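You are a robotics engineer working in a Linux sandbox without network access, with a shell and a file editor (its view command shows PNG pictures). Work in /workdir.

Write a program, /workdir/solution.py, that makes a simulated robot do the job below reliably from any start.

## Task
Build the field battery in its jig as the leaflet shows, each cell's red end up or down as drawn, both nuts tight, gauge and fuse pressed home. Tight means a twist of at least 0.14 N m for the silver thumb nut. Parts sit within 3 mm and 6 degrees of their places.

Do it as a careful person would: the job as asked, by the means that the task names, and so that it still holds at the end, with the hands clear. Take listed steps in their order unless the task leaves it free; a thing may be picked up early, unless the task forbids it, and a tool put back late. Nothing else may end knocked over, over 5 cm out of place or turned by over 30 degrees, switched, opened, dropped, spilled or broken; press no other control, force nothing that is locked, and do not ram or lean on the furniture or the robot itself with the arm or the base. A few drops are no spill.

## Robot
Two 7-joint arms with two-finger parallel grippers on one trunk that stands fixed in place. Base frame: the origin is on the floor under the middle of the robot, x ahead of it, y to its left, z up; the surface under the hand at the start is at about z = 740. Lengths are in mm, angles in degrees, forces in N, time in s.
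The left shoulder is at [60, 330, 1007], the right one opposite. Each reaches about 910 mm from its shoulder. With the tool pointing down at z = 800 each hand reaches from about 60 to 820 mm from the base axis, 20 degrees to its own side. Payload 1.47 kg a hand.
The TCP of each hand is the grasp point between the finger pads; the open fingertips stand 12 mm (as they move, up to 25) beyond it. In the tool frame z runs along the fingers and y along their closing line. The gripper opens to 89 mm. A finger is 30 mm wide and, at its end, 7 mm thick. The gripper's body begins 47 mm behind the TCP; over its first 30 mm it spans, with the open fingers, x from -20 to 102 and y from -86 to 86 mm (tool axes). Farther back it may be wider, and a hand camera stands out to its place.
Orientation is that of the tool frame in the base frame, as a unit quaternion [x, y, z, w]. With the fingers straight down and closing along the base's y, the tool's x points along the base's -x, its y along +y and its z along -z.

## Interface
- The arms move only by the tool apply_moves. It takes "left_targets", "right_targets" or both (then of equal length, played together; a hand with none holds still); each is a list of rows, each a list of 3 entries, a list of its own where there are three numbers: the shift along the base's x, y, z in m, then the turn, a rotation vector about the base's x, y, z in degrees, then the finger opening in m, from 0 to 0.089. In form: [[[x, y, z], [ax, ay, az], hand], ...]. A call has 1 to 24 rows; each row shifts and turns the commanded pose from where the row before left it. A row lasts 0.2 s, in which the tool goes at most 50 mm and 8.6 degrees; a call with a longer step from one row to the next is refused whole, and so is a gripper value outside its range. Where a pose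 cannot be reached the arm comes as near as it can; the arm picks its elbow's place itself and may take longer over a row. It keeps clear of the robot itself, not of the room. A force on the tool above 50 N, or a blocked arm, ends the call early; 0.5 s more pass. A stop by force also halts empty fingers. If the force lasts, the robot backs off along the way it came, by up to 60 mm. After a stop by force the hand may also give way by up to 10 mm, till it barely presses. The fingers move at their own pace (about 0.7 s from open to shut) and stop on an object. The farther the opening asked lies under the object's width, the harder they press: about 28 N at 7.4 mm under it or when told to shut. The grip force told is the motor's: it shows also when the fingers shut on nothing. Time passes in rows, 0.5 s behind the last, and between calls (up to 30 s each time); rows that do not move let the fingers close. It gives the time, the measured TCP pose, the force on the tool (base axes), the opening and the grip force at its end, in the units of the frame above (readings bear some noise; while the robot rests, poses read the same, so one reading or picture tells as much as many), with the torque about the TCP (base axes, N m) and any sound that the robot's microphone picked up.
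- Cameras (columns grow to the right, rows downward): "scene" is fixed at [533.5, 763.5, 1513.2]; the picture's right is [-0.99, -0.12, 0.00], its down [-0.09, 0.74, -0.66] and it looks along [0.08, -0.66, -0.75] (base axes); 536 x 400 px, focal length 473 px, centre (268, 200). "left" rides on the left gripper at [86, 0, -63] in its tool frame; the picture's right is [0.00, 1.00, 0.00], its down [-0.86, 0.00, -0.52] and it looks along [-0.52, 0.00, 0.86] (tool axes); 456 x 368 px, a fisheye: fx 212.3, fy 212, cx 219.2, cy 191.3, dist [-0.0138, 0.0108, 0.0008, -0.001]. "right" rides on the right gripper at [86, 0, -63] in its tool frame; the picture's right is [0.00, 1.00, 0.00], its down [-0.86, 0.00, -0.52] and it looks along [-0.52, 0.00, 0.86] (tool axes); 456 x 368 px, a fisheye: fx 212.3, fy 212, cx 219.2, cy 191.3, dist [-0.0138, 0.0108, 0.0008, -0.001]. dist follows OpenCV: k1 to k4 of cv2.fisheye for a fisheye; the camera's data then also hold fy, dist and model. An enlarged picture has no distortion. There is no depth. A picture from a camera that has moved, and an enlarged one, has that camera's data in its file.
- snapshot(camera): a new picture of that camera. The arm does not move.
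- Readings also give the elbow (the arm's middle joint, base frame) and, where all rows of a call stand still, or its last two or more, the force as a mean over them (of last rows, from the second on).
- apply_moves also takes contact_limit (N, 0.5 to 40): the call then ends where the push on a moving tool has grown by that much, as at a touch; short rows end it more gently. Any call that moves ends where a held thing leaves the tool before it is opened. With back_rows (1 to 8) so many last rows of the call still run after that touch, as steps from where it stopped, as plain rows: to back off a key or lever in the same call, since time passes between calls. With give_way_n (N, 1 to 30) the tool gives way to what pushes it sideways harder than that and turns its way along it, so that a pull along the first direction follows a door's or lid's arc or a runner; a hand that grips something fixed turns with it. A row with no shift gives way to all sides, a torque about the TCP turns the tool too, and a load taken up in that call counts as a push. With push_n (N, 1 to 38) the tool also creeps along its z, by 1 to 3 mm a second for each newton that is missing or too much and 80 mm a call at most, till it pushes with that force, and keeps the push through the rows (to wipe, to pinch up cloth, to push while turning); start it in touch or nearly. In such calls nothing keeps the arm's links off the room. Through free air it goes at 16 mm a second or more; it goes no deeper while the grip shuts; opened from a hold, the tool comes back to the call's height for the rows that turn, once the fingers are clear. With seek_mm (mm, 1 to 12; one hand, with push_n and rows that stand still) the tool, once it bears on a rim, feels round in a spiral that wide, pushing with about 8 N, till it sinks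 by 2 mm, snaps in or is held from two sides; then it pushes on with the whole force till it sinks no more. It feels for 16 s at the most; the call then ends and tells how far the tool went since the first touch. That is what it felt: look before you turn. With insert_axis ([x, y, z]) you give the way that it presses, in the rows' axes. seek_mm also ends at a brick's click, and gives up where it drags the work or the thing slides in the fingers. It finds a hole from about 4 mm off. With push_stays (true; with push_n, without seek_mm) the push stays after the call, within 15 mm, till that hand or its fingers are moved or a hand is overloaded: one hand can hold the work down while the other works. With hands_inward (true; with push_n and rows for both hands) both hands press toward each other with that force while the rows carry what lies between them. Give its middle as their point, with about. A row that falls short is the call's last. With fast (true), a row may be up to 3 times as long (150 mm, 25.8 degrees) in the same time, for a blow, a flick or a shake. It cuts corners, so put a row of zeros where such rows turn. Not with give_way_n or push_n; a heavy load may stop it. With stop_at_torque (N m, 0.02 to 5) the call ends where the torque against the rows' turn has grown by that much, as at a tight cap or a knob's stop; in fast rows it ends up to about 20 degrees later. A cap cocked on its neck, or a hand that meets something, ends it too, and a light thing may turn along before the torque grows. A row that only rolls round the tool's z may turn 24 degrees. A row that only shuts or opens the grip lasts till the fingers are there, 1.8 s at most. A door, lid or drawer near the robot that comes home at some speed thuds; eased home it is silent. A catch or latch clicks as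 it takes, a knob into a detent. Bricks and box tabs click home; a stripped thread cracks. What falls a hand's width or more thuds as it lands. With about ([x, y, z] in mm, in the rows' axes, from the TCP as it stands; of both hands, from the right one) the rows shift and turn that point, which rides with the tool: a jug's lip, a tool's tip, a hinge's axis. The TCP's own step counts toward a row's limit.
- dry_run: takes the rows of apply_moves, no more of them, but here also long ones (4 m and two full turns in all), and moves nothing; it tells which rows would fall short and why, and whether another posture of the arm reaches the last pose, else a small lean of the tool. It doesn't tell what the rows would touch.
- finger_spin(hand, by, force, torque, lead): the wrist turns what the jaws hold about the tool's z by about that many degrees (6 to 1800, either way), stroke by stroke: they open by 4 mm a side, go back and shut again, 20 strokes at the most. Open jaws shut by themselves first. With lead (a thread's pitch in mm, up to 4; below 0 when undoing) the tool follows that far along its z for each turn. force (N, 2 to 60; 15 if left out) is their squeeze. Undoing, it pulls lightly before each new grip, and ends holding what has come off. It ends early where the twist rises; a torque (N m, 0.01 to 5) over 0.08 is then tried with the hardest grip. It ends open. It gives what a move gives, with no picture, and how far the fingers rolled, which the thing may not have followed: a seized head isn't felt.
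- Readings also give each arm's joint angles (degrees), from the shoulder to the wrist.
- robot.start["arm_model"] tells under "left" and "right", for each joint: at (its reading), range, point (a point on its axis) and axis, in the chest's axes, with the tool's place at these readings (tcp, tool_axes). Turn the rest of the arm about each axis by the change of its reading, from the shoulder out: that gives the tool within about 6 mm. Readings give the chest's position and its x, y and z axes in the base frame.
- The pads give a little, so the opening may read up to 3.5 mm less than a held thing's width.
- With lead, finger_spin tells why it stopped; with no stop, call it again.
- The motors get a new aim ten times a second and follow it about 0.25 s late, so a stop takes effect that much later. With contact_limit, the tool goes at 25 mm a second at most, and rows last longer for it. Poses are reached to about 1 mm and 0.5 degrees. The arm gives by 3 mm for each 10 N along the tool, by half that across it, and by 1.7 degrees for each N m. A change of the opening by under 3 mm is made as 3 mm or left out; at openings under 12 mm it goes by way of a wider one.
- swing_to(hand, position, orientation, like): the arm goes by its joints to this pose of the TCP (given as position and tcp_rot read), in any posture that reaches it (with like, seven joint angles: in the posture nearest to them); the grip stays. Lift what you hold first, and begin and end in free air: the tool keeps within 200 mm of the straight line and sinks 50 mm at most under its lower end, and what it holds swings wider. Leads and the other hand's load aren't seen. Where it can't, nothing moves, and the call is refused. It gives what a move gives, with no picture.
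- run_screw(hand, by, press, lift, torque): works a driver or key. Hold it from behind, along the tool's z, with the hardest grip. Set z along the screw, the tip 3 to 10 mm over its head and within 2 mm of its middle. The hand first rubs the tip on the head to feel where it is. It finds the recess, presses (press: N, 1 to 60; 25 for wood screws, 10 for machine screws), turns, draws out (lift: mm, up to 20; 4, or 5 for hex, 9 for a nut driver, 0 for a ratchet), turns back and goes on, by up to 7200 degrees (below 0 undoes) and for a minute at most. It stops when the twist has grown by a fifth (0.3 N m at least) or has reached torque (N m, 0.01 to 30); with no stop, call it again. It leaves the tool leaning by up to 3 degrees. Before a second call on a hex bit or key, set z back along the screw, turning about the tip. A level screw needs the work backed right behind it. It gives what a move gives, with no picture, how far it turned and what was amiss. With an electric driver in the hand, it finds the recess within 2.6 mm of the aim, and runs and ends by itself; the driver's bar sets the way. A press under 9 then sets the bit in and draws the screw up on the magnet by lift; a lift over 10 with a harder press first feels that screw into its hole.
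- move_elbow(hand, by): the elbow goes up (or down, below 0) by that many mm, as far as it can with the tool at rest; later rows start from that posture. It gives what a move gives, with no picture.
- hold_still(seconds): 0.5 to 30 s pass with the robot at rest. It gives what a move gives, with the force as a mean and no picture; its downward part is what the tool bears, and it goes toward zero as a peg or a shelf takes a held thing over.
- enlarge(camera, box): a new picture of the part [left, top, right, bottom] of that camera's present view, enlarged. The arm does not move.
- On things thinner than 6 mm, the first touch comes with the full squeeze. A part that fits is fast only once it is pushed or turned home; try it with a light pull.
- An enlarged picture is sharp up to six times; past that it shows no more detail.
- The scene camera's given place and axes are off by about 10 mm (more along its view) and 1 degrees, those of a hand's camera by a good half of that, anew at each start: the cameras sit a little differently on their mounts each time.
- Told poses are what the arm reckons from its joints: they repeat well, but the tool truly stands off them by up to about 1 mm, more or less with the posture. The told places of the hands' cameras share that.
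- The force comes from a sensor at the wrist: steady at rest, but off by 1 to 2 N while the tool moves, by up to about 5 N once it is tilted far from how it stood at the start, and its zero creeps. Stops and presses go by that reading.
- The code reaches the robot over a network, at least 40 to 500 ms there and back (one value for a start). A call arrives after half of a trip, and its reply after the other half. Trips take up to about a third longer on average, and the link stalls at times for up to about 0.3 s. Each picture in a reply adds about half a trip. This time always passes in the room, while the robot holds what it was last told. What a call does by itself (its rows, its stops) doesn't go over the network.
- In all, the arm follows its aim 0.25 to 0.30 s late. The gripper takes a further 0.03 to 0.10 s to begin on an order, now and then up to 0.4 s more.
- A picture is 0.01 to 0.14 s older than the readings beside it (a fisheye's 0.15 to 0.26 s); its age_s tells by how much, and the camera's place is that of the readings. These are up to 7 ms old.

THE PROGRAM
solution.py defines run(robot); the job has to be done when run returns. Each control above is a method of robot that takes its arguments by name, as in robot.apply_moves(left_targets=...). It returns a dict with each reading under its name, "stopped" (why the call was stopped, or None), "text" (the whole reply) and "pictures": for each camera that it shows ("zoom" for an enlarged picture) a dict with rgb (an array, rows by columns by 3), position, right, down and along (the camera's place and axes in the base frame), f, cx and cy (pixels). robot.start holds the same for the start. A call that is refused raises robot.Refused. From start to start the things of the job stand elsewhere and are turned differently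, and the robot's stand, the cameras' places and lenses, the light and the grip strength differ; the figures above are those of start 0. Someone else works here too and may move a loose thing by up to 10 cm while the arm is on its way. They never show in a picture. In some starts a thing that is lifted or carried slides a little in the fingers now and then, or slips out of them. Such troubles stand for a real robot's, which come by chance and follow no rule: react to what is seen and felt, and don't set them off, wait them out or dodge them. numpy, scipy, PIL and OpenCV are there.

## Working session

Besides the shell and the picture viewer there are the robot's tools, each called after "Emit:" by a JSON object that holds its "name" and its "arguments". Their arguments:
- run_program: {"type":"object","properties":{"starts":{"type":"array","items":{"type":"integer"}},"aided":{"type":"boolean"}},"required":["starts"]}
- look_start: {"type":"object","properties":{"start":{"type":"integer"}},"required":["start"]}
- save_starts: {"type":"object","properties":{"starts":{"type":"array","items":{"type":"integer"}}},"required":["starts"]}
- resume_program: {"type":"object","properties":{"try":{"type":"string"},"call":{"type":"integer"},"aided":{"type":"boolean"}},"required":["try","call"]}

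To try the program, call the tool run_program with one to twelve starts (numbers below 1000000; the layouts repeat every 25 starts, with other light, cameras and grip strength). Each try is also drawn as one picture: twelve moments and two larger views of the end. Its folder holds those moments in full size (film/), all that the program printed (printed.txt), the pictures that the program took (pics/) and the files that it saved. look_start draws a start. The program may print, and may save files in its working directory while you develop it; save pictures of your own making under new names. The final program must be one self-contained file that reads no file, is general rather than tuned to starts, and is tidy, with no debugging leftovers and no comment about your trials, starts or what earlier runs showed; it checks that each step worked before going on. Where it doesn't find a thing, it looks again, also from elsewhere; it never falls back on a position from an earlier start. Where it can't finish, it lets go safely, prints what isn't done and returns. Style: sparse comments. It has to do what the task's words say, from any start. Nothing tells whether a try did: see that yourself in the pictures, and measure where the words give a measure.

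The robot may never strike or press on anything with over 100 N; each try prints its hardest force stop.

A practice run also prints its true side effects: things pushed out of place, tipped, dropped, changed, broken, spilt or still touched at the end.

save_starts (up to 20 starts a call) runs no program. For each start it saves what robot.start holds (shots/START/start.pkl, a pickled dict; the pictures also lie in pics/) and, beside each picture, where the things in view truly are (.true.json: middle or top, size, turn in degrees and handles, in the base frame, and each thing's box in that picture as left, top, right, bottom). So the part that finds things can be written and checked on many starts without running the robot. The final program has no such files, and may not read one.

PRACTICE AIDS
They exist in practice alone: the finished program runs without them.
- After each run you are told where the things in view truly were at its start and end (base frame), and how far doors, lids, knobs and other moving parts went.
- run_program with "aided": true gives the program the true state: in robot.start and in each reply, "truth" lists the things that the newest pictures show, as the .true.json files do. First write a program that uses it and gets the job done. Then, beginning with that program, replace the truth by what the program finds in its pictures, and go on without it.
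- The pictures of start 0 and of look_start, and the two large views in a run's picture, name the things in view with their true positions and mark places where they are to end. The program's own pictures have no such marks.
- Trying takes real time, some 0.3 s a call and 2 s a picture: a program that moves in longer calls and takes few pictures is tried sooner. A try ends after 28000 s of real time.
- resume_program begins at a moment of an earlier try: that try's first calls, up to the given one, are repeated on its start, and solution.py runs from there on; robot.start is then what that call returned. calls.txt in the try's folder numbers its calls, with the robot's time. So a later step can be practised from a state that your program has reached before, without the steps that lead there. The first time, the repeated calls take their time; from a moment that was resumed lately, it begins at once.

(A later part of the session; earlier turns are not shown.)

```bash
cd /workdir && cat src/e_find.py src/f_plan.py
```

```text
# ---------------------------------------------------------------- finding things

ON_TABLE = (20, 20, 0, 0, 0, 20)
BENCH = ((-490, 350), (-300, 240))


def settle(views, thing, slack=ON_TABLE, reaches=(6, 4, 3, 2, 2), covers=(), axes=UPRIGHT, mount=None):
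    """Fit the thing's pose (and a camera's mount) to the edges in the views.

    `slack` is how far it may be off along and about `axes`, in mm and degrees.
    """
    start, pivot = thing.pose, Pose(thing.middle, axes)
    scale = np.r_[slack, [] if mount is None else [10, 10, 10, 0.7, 0.7, 0.7]]
    x = np.r_[np.zeros(6), [] if mount is None else mount / scale[6:]]
    free = np.flatnonzero(scale)

    def place(x):
        thing.pose = pivot.nudged(x[:6] * scale[:6]) @ pivot.inv @ start
        if mount is not None:
            mount[:] = x[6:] * scale[6:]

    for reach in reaches:
        matches, weights = [], []
        for view in views:
            P, uv, normal = visible_edges(view, thing, covers)
            if len(P):
                offset, weight = match_edges(view, uv, normal, reach)
                matches.append((view, P, uv + normal * offset[:, None], normal))
                weights.append(weight)
        if not matches:
            break

        def misfit(x):
            place(x)
            return np.concatenate([((v.project(thing.pose @ P) - uv) * n).sum(1) for v, P, uv, n in matches])

        e, step = misfit(x), np.zeros(len(free))
        J = np.array([(misfit(x + 1e-3 * np.eye(len(x))[i]) - e) / 1e-3 for i in free]).T
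        for _ in range(6):
            w = 0.3 * np.concatenate(weights) / (1 + ((e + J @ step) / (0.3 * reach)) ** 2)
            step = -np.linalg.solve(J.T @ (J * w[:, None]) + np.eye(len(free)), J.T @ (w * e) + x[free])
        x[free] += step
        place(x)
    return thing


def agreement(views, thing, covers=(), within=1.0):
    """The share of the thing's visible edges that the pictures show."""
    hits = [[0.0] * 5]
    for view in views:
        P, uv, normal = visible_edges(view, thing, covers)
        if len(P):
            offset, weight = match_edges(view, uv, normal, 3)
            hits.append((abs(offset) < within) * np.clip(2.5 * weight, 0, 1))
    return float(np.mean(np.concatenate(hits)))


def markings(views, thing, covers=()):
    """How well the thing's coloured marks show where they should."""
    shown = []
    for view in views:
        for point, colour in thing.kind.marks:
            p = thing.pose @ [point]
            uv = view.project(p)
            if view.inside(uv)[0] and view.unhidden(p, [thing, *covers])[0]:
                shown.append(view.sample(view.colours[colour], uv)[0])
    return float(np.mean(shown)) if shown else 0.5


def grid(x, y, z, cell):
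    return np.stack(np.meshgrid(np.arange(*x, cell), np.arange(*y, cell), [z], indexing="ij"), -1)[:, :, 0]


def outline(lx, ly, yaw, cell, rounded=False):
    """A small map of the distance outside a rectangle or circle, and of the side (0 to 3) each point is on."""
    s = np.arange(-(n := int(np.hypot(lx, ly) / 2 / cell + 20 / cell)), n + 1) * cell
    p = np.stack(np.meshgrid(s, s, indexing="ij"), -1) @ rot([0, 0, yaw])[:2, :2]
    dx, dy = abs(p[..., 0]) - lx / 2, abs(p[..., 1]) - ly / 2
    side = np.where(dx > dy, p[..., 0] > 0, 2 + (p[..., 1] > 0))
    return np.linalg.norm(p, axis=-1) - lx / 2 if rounded else np.maximum(dx, dy), side


def mean_over(image, mask):
    return cv2.filter2D(image, -1, mask.astype(np.float32) / mask.sum(), borderType=cv2.BORDER_CONSTANT)


def spot_jig(view, near=(600, 0), half=520, cell=3.0, yaws=range(-180, 0, 3)):
    """The wooden ring round a dark middle, with a score."""
    places = grid(*((c - half - 130, c + half + 130) for c in near[:2]), TABLE + 7, cell)
    uv = view.project(places)
    rgb = view.sample(view.rgb, uv).astype(np.float32) * view.inside(uv)[..., None]
    warm = np.log((rgb[..., 0] + 15) / (rgb[..., 2] + 15)).clip(-0.3, 0.8)
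    found = []
    for yaw in yaws:
        d, side = outline(212, 72, yaw, cell)
        ring = np.minimum(*(mean_over(warm, (abs(d) < 4) & (side == i)) for i in (2, 3)))
        score = ring - np.maximum(mean_over(warm, d < -9), mean_over(warm, abs(d - 14) < 4))
        k = np.unravel_index(score.argmax(), score.shape)
        found.append((float(score[k]), flat(*places[k][:2], TABLE, yaw)))
    return max(found, key=lambda f: f[0])


def take_grey(view, jig):
    """Set the view's white balance from the bare table in it."""
    uv = view.project(jig @ grid((-480, 310), (-280, 120), 0, 5.0)).reshape(-1, 2)
    rgb = view.sample(view.rgb, uv[view.inside(uv)]).astype(float) + 1
    plain = (rgb.max(1) < 1.45 * rgb.min(1)) & (rgb.min(1) > 35)
    if plain.sum() > 20:
        view.grey = np.median(rgb[plain], axis=0)
    return view


def spot_leaflet(views, jig):
    """The pale sheet that leans behind the jig."""
    x, y = np.meshgrid(np.arange(-260, 261, 10), np.arange(70, 280, 5))
    places = np.stack([x, y, 0 * x], -1).reshape(-1, 1, 3)
    along = np.linspace(-200, 200, 14)
    inner = [[a, 0, 6] for a in along] + [[a, 0, h] for a in (-204, 204) for h in (20, 50, 80)]
    outer = [[a, -8, 0] for a in along] + [[a, 0, h] for a in (-222, 222) for h in (20, 50, 80)]
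    found = []
    for yaw in range(-40, 41, 2):
        R, score = rot([0, 0, yaw]) @ rot([-30, 0, 0]), 0
        for view in views:
            a, b = (view.project(jig @ (places + np.array(p) @ R.T)) for p in (inner, outer))
            step = view.sample(view.colours["bright"], a) - view.sample(view.colours["bright"], b)
            score = score + (step * view.inside(a) * view.inside(b)).mean(1)
        found.append((score.max(), jig @ Pose(places[score.argmax(), 0], R)))
    return Thing(LEAFLET, max(found, key=lambda f: f[0])[1])


def colour_plan(views, colour, places, heights, covers):
    """How much of the colour shows over each place; tall things count most where seen from the side."""
    total, count = 0, 1e-6
    for view in views:
        free = view.uncovered(covers)
        for h in heights:
            p = places + Z * h
            uv, ray = view.project(p), p - view.pose.p
            weight = view.inside(uv) * view.sample(free, uv) * (ray @ view.pose.R[:, 2] > 20)
            distance = np.linalg.norm(ray, axis=-1)
            if len(heights) > 1:
                weight = weight * (view.f[0] / distance) ** 2 * np.clip(np.hypot(*ray.T[:2]).T / distance - 0.25, 0.01, 0.3)
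            else:
                weight = weight * (view.f[0] * ray[..., 2] / distance ** 2) ** 4
            total, count = total + weight * view.sample(view.colours[colour], uv), count + weight
    return np.where(count > 2e-6, total / count, 0.35 * (colour == "black")).astype(np.float32)


def height_under(point, things):
    """How far the rack or the tray raises what stands at this point."""
    under = [t for t in things if t.kind in (RACK, TRAY) and np.all(abs(t.pose.inv @ point)[:2] < t.kind.size[:2] / 2)]
    return max([t.kind.size[2] for t in under], default=0.0)


def candidates(views, kind, rest, region, covers, taken, most, cell=2.0):
    """Poses in which the kind's colour fills the outline of its coloured patch, with scores."""
    frame, xs, ys = region
    places = frame @ grid(xs, ys, 0, cell)
    lx, ly, lz = abs(rest) @ kind.patch[1]
    level = (kind.resting(rest, 0, 0, 0, 0) @ kind.patch[0])[2]
    rounded = kind.turns > 2 and abs(rest[2, 2]) > 0.5
    plan = colour_plan(views, kind.colour, places, np.linspace(6, lz - 4, 6) if lz > 40 else [level + 0.3 * lz],
                       [c for c in covers if c.kind not in (RACK, TRAY)])
    yaws, scores = [0] if rounded else np.arange(0, 180, 4 if lx > 100 else 10), []
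    for yaw in yaws:
        d, side = outline(lx, ly, yaw, cell, rounded)
        round_it = np.sort([mean_over(plan, (abs(d - 6) < 2.5) & (side == i)) for i in range(4)], 0)
        scores.append(mean_over(plan, d < -1) - (round_it[2] + round_it[3]) / 2)
    score, turn = np.max(scores, 0), np.argmax(scores, 0)
    found = []
    while len(found) < most and score.max() > 0.04:
        k = np.unravel_index(score.argmax(), score.shape)
        pose = kind.resting(rest, 0, 0, frame.yaw + yaws[turn[k]])
        pose = pose.shifted((places[k] - pose @ kind.patch[0]) * [1, 1, 0] + Z * height_under(places[k], covers))
        if not any(overlap(Thing(kind, pose), other) for other in taken):
            found.append((float(score[k]), pose))
        score[np.linalg.norm(places - places[k], axis=-1) < min(20, 0.5 * min(lx, ly) + 7)] = 0
    return found


def sweep(view, thing, turns, span, covers=(), axes=UPRIGHT):
    """Turn the thing about the last of the axes and shift it along the others, to where its edges are strongest."""
    pivot, start, best = Pose(thing.pose @ thing.kind.patch[0], axes), thing.pose, (-1, thing.pose)
    pixel = norm(view.pose.p - pivot.p) / view.f[0]
    step = max(1.5 * pixel, span / 7)
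    shifts = grid((-span, span + 0.01), (-span, span + 0.01), 0, step).reshape(-1, 1, 3) @ axes.T
    for turn in turns:
        thing.pose = pivot.nudged([0, 0, 0, 0, 0, turn]) @ pivot.inv @ start
        P, _, normal = visible_edges(view, thing, covers)
        if len(P) > 5:
            some = slice(None, None, len(P) // 150 + 1)
            uv, across = view.project(thing.pose @ P[some] + shifts), normal[some] * step / pixel
            change = view.sample(view.tone, uv + across) - view.sample(view.tone, uv - across)
            strength = np.sqrt(np.minimum(np.linalg.norm(change, axis=-1), 0.5)).mean(1)
            if strength.max() > best[0]:
                best = (strength.max(), thing.pose.shifted(shifts[strength.argmax(), 0]))
    thing.pose = best[1]
    return thing


def seeing(views, point, most=3):
    """The sharpest views of this point, one from each standpoint."""
    good = []
    for v in sorted(views, key=lambda v: norm(v.pose.p - point) / v.f[0]):
        fresh = all(norm(v.told.p - other.told.p) > 20 for other in good)
        if fresh and v.inside(v.project(point), 15) and (v.pose.inv @ point)[2] > 20 and v.unhidden(point[None])[0]:
            good.append(v)
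    return good[:most]


def find(views, kind, region, covers, most=1, taken=()):
    """Up to `most` things of this kind, the surest first."""
    found = []
    for rest in kind.rests:
        for score, pose in candidates(views, kind, rest, region, covers, taken, 2 * most + (8 if kind is BLACK else 3)):
            shown = seeing(views, pose @ kind.middle)
            if not shown:
                continue
            rounded = kind.turns > 2 and rest is not ON_END
            turns = [0] if rounded else np.arange(-30, 31, 1.5) if kind in (LID, BLACK) else np.arange(-10, 11, 2.5)
            for half in (0, 180) if kind.turns == 1 or abs(rest[2, 2]) < 0.5 else (0,):
                thing = sweep(shown[0], Thing(kind, pose), np.add(turns, half), 7 if kind in (CELL, BLACK) else 4, covers)
                settle(shown[:1], thing, (5, 5, 0.3 if kind.size[0] > 100 else 1.5, 0, 0, 5), (4, 3, 2), covers)
                fit, marks = agreement(shown[:1], thing, covers, 1.3), markings(shown[:2], thing, covers)
                found.append((fit + score + 0.5 * marks, fit, thing, score, marks))
    things = []
    for sure, fit, thing, score, marks in sorted(found, key=lambda f: -f[0]):
        if len(things) < most and not any(overlap(thing, other) for other in [*things, *taken]):
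            thing.dbg = (round(sure, 2), round(fit, 2), round(score, 2), round(marks, 2))
            things.append(thing)
    return things


def overlap(a, b):
    """Whether the middle of either lies over the other."""
    def over(a, b):
        p = b.pose.inv @ np.r_[a.middle[:2], b.middle[2]] - b.kind.middle
        return np.all(abs(p) < b.kind.size / 2 + 4)

    return over(a, b) or over(b, a)

# ---------------------------------------------------------------- planning grasps

TRAVEL = TABLE + 128
PAD = grid((-15.5, 16), (0, 1), 0, 1.0) + np.arange(-30, 0.1)[:, None] * Z
NEVER = float("inf")


def hand(pose, opening):
    return Thing(hand_kind(round(opening)), pose)


def stands_round(thing):
    return thing.kind.turns > 2 and abs(thing.pose.R[2, 2]) > 0.7


class Grasp:
    """`hold` is the tool's pose in the part's axes."""

    def __init__(self, hold, width, cost):
        self.hold, self.width, self.cost = hold, width, cost


def grasps(thing):
    """Ways to pinch the thing as it lies, with the tool leaning about the fingers' closing line."""
    kind, pose, found = thing.kind, thing.pose, []
    up = int(abs(pose.R[2]).argmax())
    height, level = kind.size[up], [i for i in range(3) if i != up]
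    depths = {min(height - 1.0, d) for d in (28, 21, 15, 11, 8)}
    offsets = (0, -9, 9, -12, 12, -15, 15, -18, 18) if up != 2 else (0,)
    for i, j in [level] if stands_round(thing) else [level, level[::-1]]:
        width = kind.size[i]
        for side in () if width > 62 else (90,) if stands_round(thing) else (90, -90):
            yaw = azimuth(pose.R[:, i]) + side
            ahead = rot([0, 0, yaw]) @ X
            for tilt in range(-30, 71, 10):
                R = tool([0, 0, 0], yaw, tilt).R
                pad = (PAD.reshape(-1, 3) + Z * tip_depth(width)) @ R.T
                low = pad[:, 2].min()
                for depth in depths:
                    along = pad[pad[:, 2] < low + depth] @ ahead
                    for offset in offsets:
                        touch = along[abs(along - along.mean() + offset) < kind.size[j] / 2]
                        if len(touch) > 24:
                            p = thing.middle + ahead * (offset - along.mean()) + Z * (height / 2 - depth - low)
                            cost = 0.04 * abs(tilt) + 0.03 * abs(offset) + 25 / np.sqrt(len(touch)) + 0.5 * (tilt < 0)
                            found.append(Grasp(pose.inv @ Pose(p, R), width, cost))
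    return found


def raised(pose, part=None):
    """The pose straight above at which the hand, and the part it holds, clear the whole bench."""
    bottom = min(hand(pose, 20).bottom, NEVER if part is None else part.bottom)
    return pose.shifted(Z * max(25.0, TRAVEL - bottom))


class Station:
    """A place where a part is picked up or put down, and what stands round it."""

    def __init__(self, thing, others, likenesses, spare):
        self.thing, self.spare = thing, spare
        self.poses = [thing.pose @ turn for turn in likenesses]
        cloud = np.concatenate([other.cloud for other in others])
        self.cloud = cloud[np.linalg.norm(cloud - thing.middle, axis=1) < 330]
        self.bottom = thing.bottom

    def strain(self, arm, pose):
        if pose.R[2, 2] > 0.02 or arm.stretch(pose) > REACH or (pose @ CAMERA.p)[2] < self.thing.middle[2] + 40:
            return NEVER
        top = pose.shifted(Z * (TRAVEL - self.bottom))
        stretch, twist = max(arm.stretch(pose), arm.stretch(top)), arm.attitude(pose)[1]
        if stretch > REACH or arm.stretch(pose) < 260 or abs(twist) > 155:
            return NEVER
        return 0.05 * max(0.0, stretch - 600) + (twist / 100) ** 2

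    def crowding(self, pose, width):
        """What the nearness of other things costs, and the opening that goes with it."""
        floor = hand(pose, width).bottom - TABLE
        best = (NEVER, width)
        for spare, cost in zip(self.spare, (0, 0.7, 1.4)) if floor > 0.3 else ():
            opening = min(OPEN, width + 2 * spare)
            gap = hand(pose, width).gap(self.cloud, 10)
            for lift in (0, 20, 45):
                gap = min(gap, hand(pose.shifted(Z * lift), opening).gap(self.cloud, 10)) if gap > 0.4 else 0
            if gap > 0.4:
                best = min(best, (cost + 5 / gap - 0.5, opening))
            if gap > 6:
                break
        return best

    def options(self, arm, grasp):
        options = [(self.strain(arm, pose @ grasp.hold), k) for k, pose in enumerate(self.poses)]
        return sorted(option for option in options if option[0] < NEVER)

    def best(self, arm, grasp, options, limit):
        """The cheapest Stop for this grasp, if one costs less than the limit."""
        best = None
        for strain, k in options:
            if strain >= limit:
                break
            pose = self.poses[k] @ grasp.hold
            cost, opening = self.crowding(pose, grasp.width)
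            if strain + cost < limit and arm.posture(pose) is not None:
                best, limit = Stop(self.poses[k], opening, strain + cost), strain + cost
        return best


class Stop:
    """The part's pose at a station, in the turn that suits the hand, and how far the fingers open there."""

    def __init__(self, part, opening, cost):
        self.part, self.opening, self.cost = part, opening, cost


class Plan:
    def __init__(self, arm, grasp, stops):
        self.arm, self.grasp, self.stops = arm, grasp, stops
        self.cost = grasp.cost + sum(stop.cost for stop in stops)


def cheapest(arms, holds, stations, limit=30.0):
    """The best arm and grasp that serve all the stations."""
    ranked = []
    for arm in arms:
        for grasp in holds:
            options = []
            for station in stations:
                if all(options):
                    options.append(station.options(arm, grasp))
            if all(options):
                ranked.append((grasp.cost + sum(o[0][0] for o in options), arm, grasp, options))
    best = None
    for least, arm, grasp, options in sorted(ranked, key=lambda r: r[0]):
        if least >= limit:
            break
        stops, slack = [], limit - least
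        for station, choice in zip(stations, options):
            stop = station.best(arm, grasp, choice, slack + choice[0][0])
            if stop is None:
                break
            stops.append(stop)
            slack -= stop.cost - choice[0][0]
        else:
            best = Plan(arm, grasp, stops)
            limit = best.cost
    return best


def pick_station(thing, others):
    return Station(thing, others, thing.kind.likenesses() if stands_round(thing) else [Pose()], (8, 5, 3))


def place_station(thing, others):
    return Station(thing, others, thing.kind.likenesses(), (4, 2.2))


def meeting(giver, hold_a, taker, hold_b, point):
    """A pose of a cell in mid-air, and the taker's hold on it, that both hands reach without touching."""
    def ranked(arm, poses):
        costs = [(0.02 * norm(arm.attitude(p)[0]) + (arm.attitude(p)[1] / 90) ** 2 + 0.05 * max(0, arm.stretch(p) - 590), k)
                 for k, p in enumerate(poses) if arm.within_reach(p) and arm.stretch(p) > 300 and p.R[2, 2] < 0.2]
        return sorted(costs)[:6]

    found, turns = [], CELL.likenesses()
    toward_giver = np.sign((hold_a.p - CELL.middle)[2])
    for swing in (-30, -15, 0, 15, 30):
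        for pitch in (-20, 0, 20):
            R = rot([0, 0, giver.sign * toward_giver * 90 + swing]) @ rot([0, 90 + pitch, 0])
            poses = [Pose(point - R @ CELL.middle, R) @ turn for turn in turns]
            for cost_a, a in ranked(giver, [p @ hold_a for p in poses]):
                for cost_b, b in ranked(taker, [p @ hold_b for p in poses]):
                    found.append((cost_a + cost_b, poses[a], poses[b]))
    for _, a, b in sorted(found, key=lambda f: f[0])[:200]:
        giving, taking = hand(a @ hold_a, 34), hand(b @ hold_b, 34)
        if taking.gap(giving.cloud) > 7 and all(arm.posture(h.pose) is not None for arm, h in ((giver, giving), (taker, taking))):
            return a, b
    return None
```

```bash
cd /workdir && cat src/g_bench.py src/h_job.py
```

```text
# ---------------------------------------------------------------- knowing the bench

SPOTS = {"right": ((0, -180), (220, -160), (220, 80)), "left": ((-210, -170), (-380, -110), (-290, 90))}


def facing(arm, eye, target, roll=0.0):
    """A tool pose whose camera looks at the target from `eye`, or from as near to it as the arm gets."""
    for _ in range(40):
        d = unit(target - eye)
        R = rot(unit(np.cross(-Z, d)) * between(-Z, d)) @ tool(eye, azimuth(eye - arm.shoulder) + roll, 20).R
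        pose = Pose(eye - R @ CAMERA.p, R)
        if arm.stretch(pose) < REACH - 25:
            break
        eye = eye - 15 * unit((eye - arm.shoulder) * [1, 1, 0])
    return pose


def square(frame, x, y, half_x, half_y, heights=(0,)):
    return frame @ [[x + i * half_x, y + j * half_y, z] for i in (-1, 1) for j in (-1, 1) for z in heights]


def calibrate(arm, views, rough):
    """Correct the arm's camera mount from its views of the jig, and return the jig."""
    corners, seen = square(Pose(), 0, 0, 90, 40, (0, 80)), []
    for view in views:
        pose = spot_jig(view, rough.p, 60, 1.5, rough.yaw + np.arange(-8, 9))[1]
        jig = settle([view], Thing(JIG, pose), (10, 10, 10, 3, 3, 3), (8, 6, 4, 3, 2, 2))
        if agreement([view], jig) > 0.6:
            seen.append((view, view.pose.inv @ jig.pose @ corners))
    if len(seen) < 2:
        raise Trouble("the jig does not show clearly")

    def misfit(x):
        points = rough.nudged([x[6], x[7], 0, 0, 0, x[8]]) @ corners
        return np.concatenate([(v.told.nudged(x[:6]).inv @ points - q).ravel() for v, q in seen] + [x[:3] / 4, x[3:6] * 3])

    x = least_squares(misfit, np.zeros(9), loss="soft_l1").x
    arm.mount[:] = x[:6]
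    jig = Thing(JIG, rough.nudged([x[6], x[7], 0, 0, 0, x[8]]))
    return settle([v for v, _ in seen], jig, (5, 5, 0, 0, 0, 2), (6, 4, 3, 3, 2, 2), mount=arm.mount)


class Bench:
    """Where everything stands, and the ways of the two arms between it."""

    def __init__(self, robot):
        self.link = Link(robot)
        self.arms = [Arm(self.link, "right"), Arm(self.link, "left")]
        self.frame = self.jig = None
        self.fixed, self.loose, self.built = [], [], []

    def other(self, arm):
        return self.arms[arm is self.arms[0]]

    def things(self, but=None):
        return [t for t in self.fixed + self.built + self.loose if t is not but]

    def clear(self, arm, path):
        """Whether the hand and its load get along the path without touching the leaflet or the other hand."""
        other = self.other(arm)
        cloud = np.concatenate([t.cloud for t in self.fixed if t.kind is LEAFLET] + [hand(other.pose, other.width).cloud])
        for pose in path[:-1]:
            moving = [hand(pose, arm.width)] + ([arm.carried(pose)] if arm.load else [])
            if not arm.within_reach(pose) or min(t.gap(cloud) for t in moving) < 8:
                return False
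        return True

    def above(self, arm, pose):
        bottom = min(t.bottom for t in [hand(pose, 20)] + ([arm.carried(pose)] if arm.load else []))
        return pose.shifted(Z * max(0.0, TRAVEL - bottom))

    def rise(self, arm):
        top = self.above(arm, arm.pose)
        if not arm.at(top, 1):
            arm.move(top, step=20)

    def travel(self, arm, goal, alone=True):
        """Go over the bench to a pose in free air."""
        if alone:
            self.park(self.other(arm))
        self.rise(arm)
        start = arm.pose

        def drawn_back(pose, by):
            return pose.shifted(by * (0.4 * Z - unit(self.frame.R[:, 1] + unit((pose.p - arm.shoulder) * [1, 1, 0]))))

        for first, last in ((0, 0), (70, 0), (0, 70), (70, 70), (140, 140), (210, 210), (-70, -70)):
            stops = [start, drawn_back(start, first), drawn_back(goal, last), goal]
            path = [self.above(arm, p) for a, b in zip(stops, stops[1:]) if norm(a.p - b.p) or a.R is not b.R for p in arm.glide(a, b)]
            if self.clear(arm, path):
                arm.move(*path, goal, rest=2)
                break
        if not arm.at(goal):
            arm.move(drawn_back(arm.pose, 150))
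            arm.swing(next((p for p in (drawn_back(goal, by) for by in (150, 70)) if arm.posture(p) is not None), goal))
            arm.move(goal, rest=2)
        if not arm.at(goal):
            raise Trouble(f"the {arm.side} hand does not get to its place")

    def park(self, arm):
        place = tool([250, arm.sign * 600, 1050], arm.sign * 50)
        if not arm.at(place, 10):
            self.travel(arm, place, False)

    def find_jig(self):
        for x, y in ((420, 300), (480, 150), (330, 480)):
            found = []
            for arm in self.arms:
                arm.swing(tool([x, arm.sign * y, 1080], 0, 31))
                arm.play(arm.still(3))
                found.append(spot_jig(arm.snapshot()))
            score, self.frame = max(found, key=lambda f: f[0])
            if score > 0.18:
                return
        raise Trouble("no jig is to be seen")

    def look_from(self, arm, eye, target, roll=0.0):
        self.travel(arm, facing(arm, self.frame @ eye, self.frame @ target, roll))

    def jig_views(self, arm):
        views = []
        for x, y, roll in ((-50, -60, 80), (0, -110, -80), (110, -130, 0), (-130, -110, 0)):
            self.look_from(arm, (x * arm.sign, y, 270), (0, 0, 0), -roll * arm.sign)
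            views.append(arm.zoom(square(self.frame, 0, 0, 120, 50, (0, 60))))
        return views

    def bench_views(self, arm, spots, aside=0.0):
        """Pictures of spots on the bench, each from above and aslant."""
        views = []
        for x, y in spots:
            for eye in ((x + aside, y - 70, 340), (x + 190 * arm.sign + aside, y - 130 - abs(aside), 300)):
                self.look_from(arm, eye, (x, y, 0))
                views.append(take_grey(arm.zoom(square(self.frame, x, y, 150, 125), 0), self.frame))
        return views

    def survey(self):
        self.find_jig()
        views, wide, jigs = [], [], []
        for arm in self.arms:
            of_jig = self.jig_views(arm)
            wide.append(arm.snapshot())
            jigs.append(calibrate(arm, of_jig, self.frame))
            views += of_jig + self.bench_views(arm, SPOTS[arm.side])
        self.frame = jigs[min(range(2), key=lambda i: norm(self.arms[i].shoulder - self.frame.p))].pose
        for view in views + wide:
            take_grey(view, self.frame)
        self.jig = max((Thing(JIG, self.frame @ turn) for turn in JIG.likenesses()), key=lambda jig: markings(views, jig))
        self.fixed = [self.jig, spot_leaflet(wide, self.frame)]
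        for kind in (RACK, TRAY):
            self.fixed += find(views, kind, (self.frame, *BENCH), self.fixed, 1, [self.jig])
        for kind in COUNTS:
            self.take_stock(views, kind)

    def take_stock(self, views, kind, region=BENCH):
        """Look in the views for those of this kind that are not accounted for."""
        known = self.loose + self.built + [arm.carried() for arm in self.arms if arm.load]
        missing = COUNTS[kind] - sum(t.kind is kind for t in known)
        if missing > 0:
            self.loose += find(views, kind, (self.frame, *region), self.fixed + self.built, missing, [self.jig] + self.loose)

    def look_again(self, aside):
        views = [view for arm in self.arms for view in self.bench_views(arm, SPOTS[arm.side], aside)]
        self.loose = []
        for kind in COUNTS:
            self.take_stock(views, kind)

    def look_round(self, arm, thing):
        """Find a thing anew that is no longer where it was."""
        self.loose.remove(thing)
        x, y, _ = self.frame.inv @ thing.middle
        half = 125 + thing.kind.size.max() / 2
        self.take_stock(self.bench_views(arm, [(x, y)]), thing.kind, ((x - half, x + half), (y - half, y + half)))


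# ---------------------------------------------------------------- the job

# Each step: the part, its seat in the jig, the part that guides it, and how far above its seat it meets that part.
STEPS = [(CELL, flat(x, y, 8), JIG, 13) for x, y in CUPS[0:2] + CUPS[4:6]]
STEPS += [(CELL, Pose([x, y, 73], OVERTURNED), JIG, 13) for x, y in CUPS[2:4] + CUPS[6:8]]
STEPS += [(FRAME, flat(0, 0, 60), JIG, 48.5)]
STEPS += [(kind, flat(x, 0, 73), FRAME, 5) for kind, x in ((RED, -54), (BLUE, 0), (BLACK, 54))]
STEPS += [(LID, flat(0, 0, 87), JIG, 21.5)]
STEPS += [(NUT, flat(x, 0, 96), LID, 12.5) for x in (-STUD, STUD)]
STEPS += [(GAUGE, flat(22, 0, 98.3), LID, 6.5), (FUSE, flat(-36, 0, 97.1), LID, 7)]


class Job(Bench):
    def route(self, thing, goal):
        """One plan that takes the thing to the goal, or two that meet in mid-air."""
        others = self.things(but=thing)
        pick, place = pick_station(thing, others), place_station(goal, others)
        if thing.pose.R[2, 2] * goal.pose.R[2, 2] > -0.5:
            routes = [[cheapest(self.arms, grasps(thing), [pick, place])]]
        else:
            routes = [[cheapest([arm], grasps(thing), [pick]), cheapest([self.other(arm)], grasps(goal), [place])] for arm in self.arms]
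        return min((r for r in routes if all(r)), key=lambda r: sum(plan.cost for plan in r), default=None)

    def choose(self, goal):
        """The loose part that gets to the goal most easily, and its route."""
        for likeness in (1, 0, -1):
            routes = [(thing, self.route(thing, goal)) for thing in self.loose
                      if thing.kind is goal.kind and round(thing.pose.R[2, 2] * goal.pose.R[2, 2]) == likeness]
            routes = [r for r in routes if r[1]]
            if routes:
                return min(routes, key=lambda r: sum(plan.cost for plan in r[1]))
        raise Trouble("no way")

    def sight(self, arm, thing, span):
        """Measure a loose thing again from where the hand now is; false if it is not there."""
        view = take_grey(arm.zoom(thing.cloud, 6 + 2 * span), self.frame)
        covers = self.things(but=thing)
        sweep(view, thing, [0] if stands_round(thing) else np.linspace(-span, span, 9), span, covers)
        settle([view], thing, (5, 5, 0, 0, 0, 5), (6, 4, 3, 2), covers)
        print(round(agreement([view], thing, covers, 2), 2), end=" ")
        return agreement([view], thing, covers, 2)

    def pick(self, plan, thing):
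        """Take the thing up; false if it was not where it was last seen."""
        arm, grasp, stop = plan.arm, plan.grasp, plan.stops[0]
        thing.pose, arm.opening = stop.part, stop.opening
        pose = thing.pose @ grasp.hold
        self.travel(arm, raised(pose))
        print("pick", thing.kind.name, arm.side, round(plan.cost, 1), end=" ")
        clearance = thing.middle[2] + thing.extent[2] / 2 + 8 - hand(pose, stop.opening).bottom
        for span, upper, lower in ((7, clearance + 15, clearance), (2.5, clearance, 3), (2, 3, 2)):
            if self.sight(arm, thing, span) < 0.5:
                self.look_round(arm, thing)
                return False
            pose = thing.pose @ grasp.hold
            arm.move(pose.shifted(Z * upper), pose.shifted(Z * lower), rest=2, contact_limit=6)
        if arm.move(pose, step=1, contact_limit=3)["stopped"]:
            arm.move(arm.aim.shifted(Z * 1.2))
        arm.grip(grasp.width - 10)
        arm.play(arm.still(2))
        if abs(arm.width - grasp.width + 1) > 3:
            raise Trouble(f"the fingers shut to {arm.width} mm on the {thing.kind.name}")
        arm.held_fit = self.sight(arm, thing, 2)
        print(arm.width, end=" ")
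        self.loose.remove(thing)
        arm.load, arm.hold, arm.held_width = thing.kind, thing.pose.inv @ arm.pose, arm.width
        arm.move(arm.aim.shifted(Z * 20), step=10)
        self.rise(arm)
        return True

    def hand_over(self, giver, taker, grasp):
        points = [self.frame @ [x, -110, 250] for x in range(-150, 151, 50)]
        found = meeting(giver, giver.hold, taker, grasp.hold, min(points, key=lambda p: abs(p[1])))
        if not found:
            raise Trouble("the hands cannot meet")
        given, taken = found
        self.travel(giver, given @ giver.hold)
        away = unit(given.R[:, 2] * (grasp.hold.p - CELL.middle)[2])
        taker.opening = 34
        self.travel(taker, (taken @ grasp.hold).shifted(110 * away), False)
        cell = Thing(CELL, giver.carried().pose @ given.inv @ taken)
        covers = [hand(giver.pose, giver.width + 1)]

        def measure(span):
            view = taker.zoom(cell.cloud, 6 + 2 * span)
            sweep(view, cell, [0], span, covers, view.pose.R)
            settle([view], cell, (2, 2, 0.5, 1, 1, 0), (8, 6, 4, 3, 2), covers, cell.pose.R)
            print("h", round(agreement([view], cell, covers, 2), 2), end=" ")
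            return agreement([view], cell, covers, 2)

        for distance, span in ((35, 6), (0, 2)):
            taker.move((cell.pose @ grasp.hold).shifted(distance * away), rest=2, contact_limit=6)
            measure(span)
        taker.move(cell.pose @ grasp.hold)
        taker.grip(grasp.width - 10)
        if abs(taker.width - grasp.width + 1) > 3:
            raise Trouble("the cell was not taken over")
        giver.load = None
        giver.grip(34)
        giver.play(giver.still(2))
        taker.held_fit = measure(3)
        taker.load, taker.hold, taker.held_width = CELL, cell.pose.inv @ taker.pose, taker.width
        giver.move(giver.pose.shifted(-110 * away), step=20)
        self.park(giver)

    def check_hold(self, arm, view):
        """Measure the held part anew if the picture shows that it has slid in the fingers."""
        was, now, plane = arm.carried(), arm.carried(), arm.pose.R @ ON_SIDE
        if agreement([view], now, (), 2) < 0.8 * arm.held_fit:
            sweep(view, now, np.linspace(-12, 12, 13), 8, (), plane)
        settle([view], now, (4, 4, 0.2, 0.2, 0.2, 4), (6, 4, 3, 2, 2), (), plane)
        moved = np.linalg.norm(view.project(now.cloud) - view.project(was.cloud), axis=1).max()
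        moved *= norm(view.pose.p - was.middle) / view.f[0]
        print(f"m{moved:.1f}/{agreement([view], was, (), 2):.2f}/{agreement([view], now, (), 2):.2f}", end=" ")
        if moved > 0.6 and agreement([view], now, (), 2) > agreement([view], was, (), 2) + 0.1:
            print("SLID", end=" ")
            arm.hold = now.pose.inv @ arm.pose

    def align(self, arm, guide, seat):
        """Measure the held part and the part that guides it in one picture."""
        wide = arm.load.size[0] > 100
        view = arm.zoom(np.r_[arm.carried().cloud, guide.cloud if wide else square(guide.pose @ seat, 0, 0, 45, 35)])
        self.check_hold(arm, view)
        covers = [arm.carried()] + [t for t in self.things() if t.kind is not guide.kind]
        settle([view], guide, (2, 2, 1, 0.1, 0.1, 1) if wide else (2, 2, 0, 0, 0, 1), (6, 4, 3, 2, 2), covers)
        print("a", round(agreement([view], guide, covers, 1.5), 2), end=" ")

    def over_studs(self, arm, home):
        """Feel a long part onto the studs, one end after the other, from its pose on their tips."""
        far = np.sign((home.inv @ (arm.pose @ CAMERA.p))[0])

        def pose(a, b):
            a, b = np.add(a, X * far * STUD), np.add(b, -X * far * STUD)
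            turn = unit(np.cross(X * far, a - b)) * between(X * far, a - b)
            return home @ Pose(a, rot(turn)) @ Pose(-X * far * STUD) @ arm.hold

        def sinks(up, down):
            arm.move(up, step=3, rest=3)
            free = arm.force
            arm.move(down, step=1.5, rest=4)
            print(f"tap{(arm.force - free).round(1)}", end="")
            if arm.force[2] - free[2] < 0.8:
                return True
            arm.move(up, step=3, rest=2)
            self.check_hold(arm, arm.zoom(arm.carried().cloud))
            return False

        rings = [(0, 0)] + [(rot([0, 0, 360 * i / n]) @ X * r)[:2] for r, n in ((0.9, 6), (1.8, 12)) for i in range(n)]
        for x, y in rings:
            if sinks(pose([x, y, 2.5], [x, y, 9]), pose([x, y, -3], [x, y, 3.5])):
                for swing in (0, 0.8, -0.8, 1.6, -1.6, 2.4, -2.4):
                    if sinks(pose([x, y, -3], [x, y + swing, 2.5]), pose([x, y, -3], [x, y + swing, -3])):
                        return
        raise Trouble(f"the {arm.load.name} does not go over the studs")

    def insert(self, arm, stop, guide_kind, entry):
        guide = Thing(guide_kind, next(t.pose for t in self.things() if t.kind is guide_kind))
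        seat = guide.pose.inv @ stop.part

        def over(height):
            return (guide.pose @ seat @ arm.hold).shifted(Z * height)

        if arm.load.size[0] > 100:
            aside = -75 * self.frame.R[:, 1] - 35 * unit(over(0).R[:, 0] * [1, 1, 0])
            self.travel(arm, self.above(arm, over(entry + 20).shifted(aside)))
            self.align(arm, guide, seat)
            arm.move(over(entry + 20))
            self.over_studs(arm, (guide.pose @ seat).shifted(Z * entry))
        else:
            self.travel(arm, self.above(arm, over(entry + 20)))
            for height in (entry + 5, entry + 3):
                self.align(arm, guide, seat)
                arm.move(over(height + 10), over(height), rest=2, contact_limit=6) if height > entry + 3 else arm.move(over(height))
            arm.move(over(entry - 4), step=1, contact_limit=3)
            print("in", round(arm.pose.p[2] - over(0).p[2], 1), end=" ")
            if arm.load is NUT:
                arm.zoom(np.r_[arm.carried().cloud, square(guide.pose @ seat, 0, 0, 45, 35)])
                raise Trouble("nut")
            if arm.pose.p[2] - over(0).p[2] > entry - 2.5:
                arm.play(arm.still(2), push_n=8, seek_mm=3, insert_axis=[0, 0, -1])
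                print("SEEK", (arm.pose.p - over(0).p).round(1), end=" ")
        home = over(0)
        if arm.pose.p[2] - home.p[2] > 4:
            arm.move(arm.aim.shifted(Z * (home.p[2] + 3 - arm.pose.p[2])), step=2.5, contact_limit=6)
        arm.move(arm.aim.shifted(-5 * Z), step=1, contact_limit=4)
        print("end", round(arm.pose.p[2] - home.p[2], 1), arm.force)
        arm.zoom(np.r_[arm.carried().cloud, square(guide.pose @ seat, 0, 0, 45, 35)])
        self.built.append(Thing(arm.load, stop.part))
        arm.load = None
        arm.grip(stop.opening)
        self.rise(arm)

    def fit(self, kind, seat, guide_kind, entry):
        for _ in range(3):
            thing, route = self.choose(Thing(kind, self.jig.pose @ seat))
            first, last = route[0], route[-1]
            if self.pick(first, thing):
                break
        else:
            raise Trouble("no pick")
        if last is not first:
            self.hand_over(first.arm, last.arm, last.grasp)
        self.insert(last.arm, last.stops[-1], guide_kind, entry)
```

```bash
cd /workdir && cat hook.py probe.py probe2.py resume.py an.py sub.py mk.sh
```

```text
import pickle as _pk, time as _time
LOG=dict(views=[],fits=[],calls=[],marks=[]); _N=[0]; _T0=_time.time()
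def _P(p): return (p.p.copy(),p.R.copy())
def _TH(t): return (t.kind.name,)+_P(t.pose)
_call=Link.call
def _hcall(self,name,**a):
    _N[0]+=1
    try: r=_call(self,name,**a)
    except Trouble as e:
        LOG['calls'].append(dict(n=_N[0],name=name,args=a,refused=str(e))); raise
    LOG['calls'].append(dict(n=_N[0],name=name,args=a,reply={k:v for k,v in r.items() if k not in('pictures','arm_model')})); return r
Link.call=_hcall
_view=Arm.view
def _hview(self,pic):
    v=_view(self,pic)
    if pic is not self.lens:
        v.n=_N[0]; LOG['views'].append(dict(n=v.n,side=self.side,pic={k:x for k,x in pic.items() if k!='rgb'},tcp=_P(self.pose),width=self.width,mount=self.mount.copy()))
    return v
Arm.view=_hview
_settle=settle; _QUIET=[0]
def settle(views,thing,*a,**k):
    b=_TH(thing); r=_settle(views,thing,*a,**k)
    if not _QUIET[0]:
        cov=k.get('covers',a[2] if len(a)>2 else ())
        LOG['fits'].append(dict(at=_N[0],views=[v.n for v in views],before=b,after=_TH(thing),covers=[_TH(c) for c in cov if c is not thing],slack=a[0] if a else k.get('slack')))
    return r
_find=find
def find(*a,**k):
    _QUIET[0]+=1
    try: return _find(*a,**k)
    finally: _QUIET[0]-=1
def note(tag,job=None,**k):
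    st=None if job is None else dict(frame=_P(job.frame),fixed=[_TH(t) for t in job.fixed],loose=[_TH(t) for t in job.loose],dbg=[getattr(t,'dbg',None) for t in job.fixed+job.loose],built=[_TH(t) for t in job.built],arms=[dict(mount=a.mount.copy(),opening=a.opening,load=a.load and a.load.name,hold=a.hold and _P(a.hold),held_width=a.held_width) for a in job.arms])
    LOG['marks'].append(dict(n=_N[0],tag=tag,state=st,wall=_time.time()-_T0,**k))
def dump(): _pk.dump(LOG,open('log.pkl','wb'))
_RES=None
def begin(robot):
    if _RES is None:
        LOG['start']={k:v for k,v in robot.start.items() if k!='pictures'}; LOG['lens']={s:{k:v for k,v in robot.start['pictures'][s].items() if k!='rgb'} for s in('left','right')}
        return Job(robot),0
    S=_RES['start']; LOG['start']={k:v for k,v in S.items() if k!='pictures'}; LOG['lens']={s:dict(p) for s,p in S['pictures'].items()}
    for p in S['pictures'].values(): p['rgb']=np.zeros((368,456,3),np.uint8)
    class R:
        start=S
        def __getattr__(s,n): return getattr(robot,n)
    b=Job(R()); b.link.state=_RES['last']; st=_RES['mark']['state']; _N[0]=_RES['mark']['n']
    K={k.name:k for k in list(globals().values()) if isinstance(k,Kind)}
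    b.frame=Pose(*st['frame']); b.fixed,b.loose,b.built=([Thing(K[t[0]],Pose(t[1],t[2])) for t in st[k]] for k in('fixed','loose','built')); b.jig=b.fixed[0]
    for a,s in zip(b.arms,st['arms']):
        a.mount[:]=s['mount']; a.opening=s['opening']; a.aim=a.pose; a.held_width=s['held_width']
        if s['load']: a.load=K[s['load']]; a.hold=Pose(*s['hold'])
    note('survey',b); return b,len(b.built)
def run(robot):
    b,k=begin(robot)
    try:
        if b.jig is None: b.survey(); note('survey',b)
        for i,s in list(enumerate(STEPS))[k:14]:
            b.fit(*s); note(f'step{i+1}',b); dump()
    except Trouble as e: print('TROUBLE',e); note('trouble',b)
    finally: dump()
def run(robot):
    b,k=begin(robot); a=b.arms[1]
    def tw(): return round(float(a.reading('moment')[2]+np.cross(a.pose.p-c,a.force)[2]/1000),2)
    def tr():
        v=a.zoom(square(Pose(c),0,0,20,20,(0,12))); T=[t for t in LOG['calls'][-1]['reply']['truth'] if 'nut' in t['name'] and t['centre'][2]>800]
        return [(t['centre'],t['yaw'],t['foot_top_z']) for t in T]
    try:
        r=a.move(a.aim.shifted(-10*Z),step=1,contact_limit=4)
        c=a.carried().middle; a.load=None; base=a.aim; print(c,tr())
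        def at(t,dz): return Pose(c+Z*dz,rot([0,0,t]))@Pose(-c)@base
        a.grip(30); dz=0; at_t=0
        for i in range(22):
            a.move(*[at(t,dz) for t in np.linspace(at_t,60,8)]); a.grip(17.5); a.play(a.still(2)); f0=a.force.round(1); t0=tw(); g=a.reading('grasp_force')
            r=a.move(*[at(t,dz-0.27*(60-t)/120) for t in np.linspace(60,-60,16)],rest=2,stop_at_torque=0.12)
            at_t=wrap(a.pose.yaw-base.yaw); dz-=0.27*(60-at_t)/120
            print(i,g,f0,t0,'>',round(at_t),a.force.round(1),tw(),(r['stopped'] or '')[:150],r.get('sound') or '',end=' ')
            a.grip(30); print(tr() if i%3==0 or r['stopped'] else '')
            if r['stopped']:
                stops=locals().get('stops',0)+1
                if stops>2: break
        note('spun',b)
    except Trouble as e: print('TROUBLE',e); note('trouble',b)
    finally: dump()
"resume.py run start tag probe -> solution.py with the state of that mark built in; prints the call number"
from an import *
import base64,zlib
r=Run(int(sys.argv[1]),int(sys.argv[2])); m=[m for m in r.marks if m['tag']==sys.argv[3]][-1]
st=dict(r.log['start']); st.pop('truth',None)
st['pictures']=r.log.get('lens') or {s:{k:v for k,v in [v for v in r.log['views'] if v['side']==s][0]['pic'].items()} for s in('left','right')}
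last=[c['reply'] for k,c in r.calls.items() if k<=m['n'] and 'left_position' in c.get('reply',{})][-1]; last={k:v for k,v in last.items() if k not in('truth','text')}
def plain(x): return x.tolist() if isinstance(x,(np.ndarray,np.generic)) else {k:plain(v) for k,v in x.items()} if isinstance(x,dict) else [plain(v) for v in x] if isinstance(x,(list,tuple)) else x
open('v/state.py','w').write('\n_RES='+repr(plain(dict(start=st,mark=m,last=last)))+'\n')
os.system(f'./mk.sh hook.py v/state.py {sys.argv[4]}'); print('call',m['n'])
from dev import *
KINDS={k.name:k for k in list(globals().values()) if isinstance(k,Kind)}
KINDS['hand']=hand_kind(19); os.system('rm -f v/z.png v/y.png')
NAMES={'lithium cell':CELL,'orange frame':FRAME,'red contact block':RED,'blue contact block':BLUE,'black contact block':BLACK,'pack lid':LID,'silver thumb nut':NUT,'pack fuse':FUSE}
def TH(t): return Thing(KINDS[t[0]],Pose(t[1],t[2]))
def truth(s):
    T={}
    for c in ['scene','left','right']:
        for t in json.load(open(f'/workdir/shots/{s%25}/pics/000_{c}.true.json'))['things']: T[(t['name'],tuple(t['centre']))]=t
    return list(T.values())
class Run:
    def __init__(s,n,start=None):
        s.dir=glob.glob(f'/workdir/runs/{n:03d}*')[0] if start is None else f'/workdir/runs/{n:03d}_start{start}'
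        s.start=start; s.log=pickle.load(open(s.dir+'/log.pkl','rb')); s.V={v['n']:v for v in s.log['views']}; s.calls={c['n']:c for c in s.log['calls']}; s.marks=s.log['marks']; s.fits=s.log['fits']
    def mount(s,side):
        m=[m for m in s.marks if m['state']]
        return m[0]['state']['arms'][side=='left']['mount'].copy() if m else np.zeros(6)
    def view(s,n,mount=None):
        v=s.V[n]; f=sorted((f for f in glob.glob(f'{s.dir}/pics/*.png') if '/000_' not in f),key=lambda f:int(f.split('/')[-1].split('_')[0]))[::-1][list(s.V)[::-1].index(n)]
        pic=dict(v['pic'],rgb=cv2.imread(f)[...,::-1].copy()); t=Pose(*v['tcp'])
        w=View(pic,t@CAMERA,s.mount(v['side']) if mount is None else mount,[Thing(hand_kind(round(v['width']+1),False),t)]); w.n=n; w.tcp=t; w.side=v['side']; return w
    def tcp(s,n,side):
        r=s.calls[n]['reply']; return Pose(r[side+'_position'],Rotation.from_quat(r[side+'_tcp_rot']).as_matrix())
    def trace(s,a=0,b=9999):
        for n,c in s.calls.items():
            if a<=n<=b:
                for m in s.marks:
                    if m['n']==n-1: print('  --',m['tag'])
                A=c['args']; r=c.get('reply',{})
                if c['name'] in('enlarge','snapshot'): print(n,c['name']); continue
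                side='left' if 'left_targets' in A or A.get('hand')=='left' else 'right'; rows=A.get(side+'_targets',[])
                o={k:v for k,v in A.items() if not k.endswith('targets') and k not in('hand','position','orientation','like')}
                d=np.sum([x[0] for x in rows],0)*1000 if rows else np.zeros(3); w=np.sum([x[1] for x in rows],0) if rows else np.zeros(3)
                if not r: print(n,c['name'],'REFUSED',c['refused']); continue
                L=lambda v,k=1: ','.join(f'{x:.{k}f}' for x in v)
                print(n,c['name'][:5],side[0],len(rows),f"d={L(d)} w={norm(w):.0f} g={rows[-1][2]*1000 if rows else 0:.0f}",o or '',f"> {L(r[side+'_position'])} F={L(r[side+'_wrist_force'])} M={L(r[side+'_moment'],2)} w={r[side+'_gripper_width']} g={r[side+'_grasp_force']}",(r['stopped'] or '')[:70])
    def show(s,ns,cols=3,scale=1,gamma=.8,out='v/z.png',overlay=True):
        ims=[]
        for n in ns:
            v=s.view(n); F=[f for f in s.fits if n in f['views']] if overlay else []; im=draw(v,[],scale,gamma=gamma,label=str(n))
            for f in F:
                P,uv,_=visible_edges(v,TH(f['after']),[TH(c) for c in f['covers']])
                for u in uv: cv2.circle(im,tuple(np.round(((u+.5)*scale-.5)*8).astype(int)),4,(0,255,255),-1,cv2.LINE_AA,3)
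            ims.append(im)
        save(out,mont(ims,cols))
    def stock(s):
        st=[m for m in s.marks if m['tag']=='survey'][0]['state']; T=truth(s.start); J=Pose(*st['frame']); out=f'{s.start} J{J.p[:2].round(1)}{J.yaw:.1f}'
        for t,d in zip(st['fixed']+st['loose'],st['dbg']):
            t=TH(t); tt=[u for u in T if NAMES[u['name']] is t.kind]
            e=min([np.r_[t.middle-u['centre']+(t.kind is LID)*4.5*Z,abs(between(t.pose.R[:,2],Z)-u['tilt'])] for u in tt],key=norm) if tt else None
            if d: out+=f' {t.kind.name[:3]}{d[0]}'+('' if e is None else f'/{norm(e):.0f}' if norm(e)<5 else f'/BAD{norm(e):.0f}{(J.inv@t.middle).round()[:2]}')
        print(out)
def restore(r,tag,n=None):
    "an offline Job in the state of a mark"
    m=[m for m in r.marks if m['tag']==tag][-1]; st=m['state']
    class R: start=load(r.start%25)
    b=Job(R); b.frame=Pose(*st['frame']); b.fixed,b.loose,b.built=([TH(t) for t in st[k]] for k in('fixed','loose','built')); b.jig=b.fixed[0]
    for a,s in zip(b.arms,st['arms']): a.mount[:]=s['mount']; a.opening=s['opening']
    b.link.state=[c['reply'] for k,c in r.calls.items() if k<=(n or m['n']) and 'left_position' in c.get('reply',{})][-1]
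    return b
A,B,P,D,E,F,G,H='src/a_geom.py src/b_view.py src/c_parts.py src/d_arm.py src/e_find.py src/f_plan.py src/g_bench.py src/h_job.py'.split()
def sub(f,a,b):
    s=open(f).read(); assert s.count(a)==1,(f,s.count(a),a); open(f,'w').write(s.replace(a,b))
def cut(f,a,b,new):
    "replace from the start of a up to the start of b"
    s=open(f).read(); i=s.index(a); j=s.index(b,i+1) if b else len(s); open(f,'w').write(s[:i]+new+s[j:])
#!/bin/bash
cd /workdir; cat src/*.py "$@" > solution.py
```

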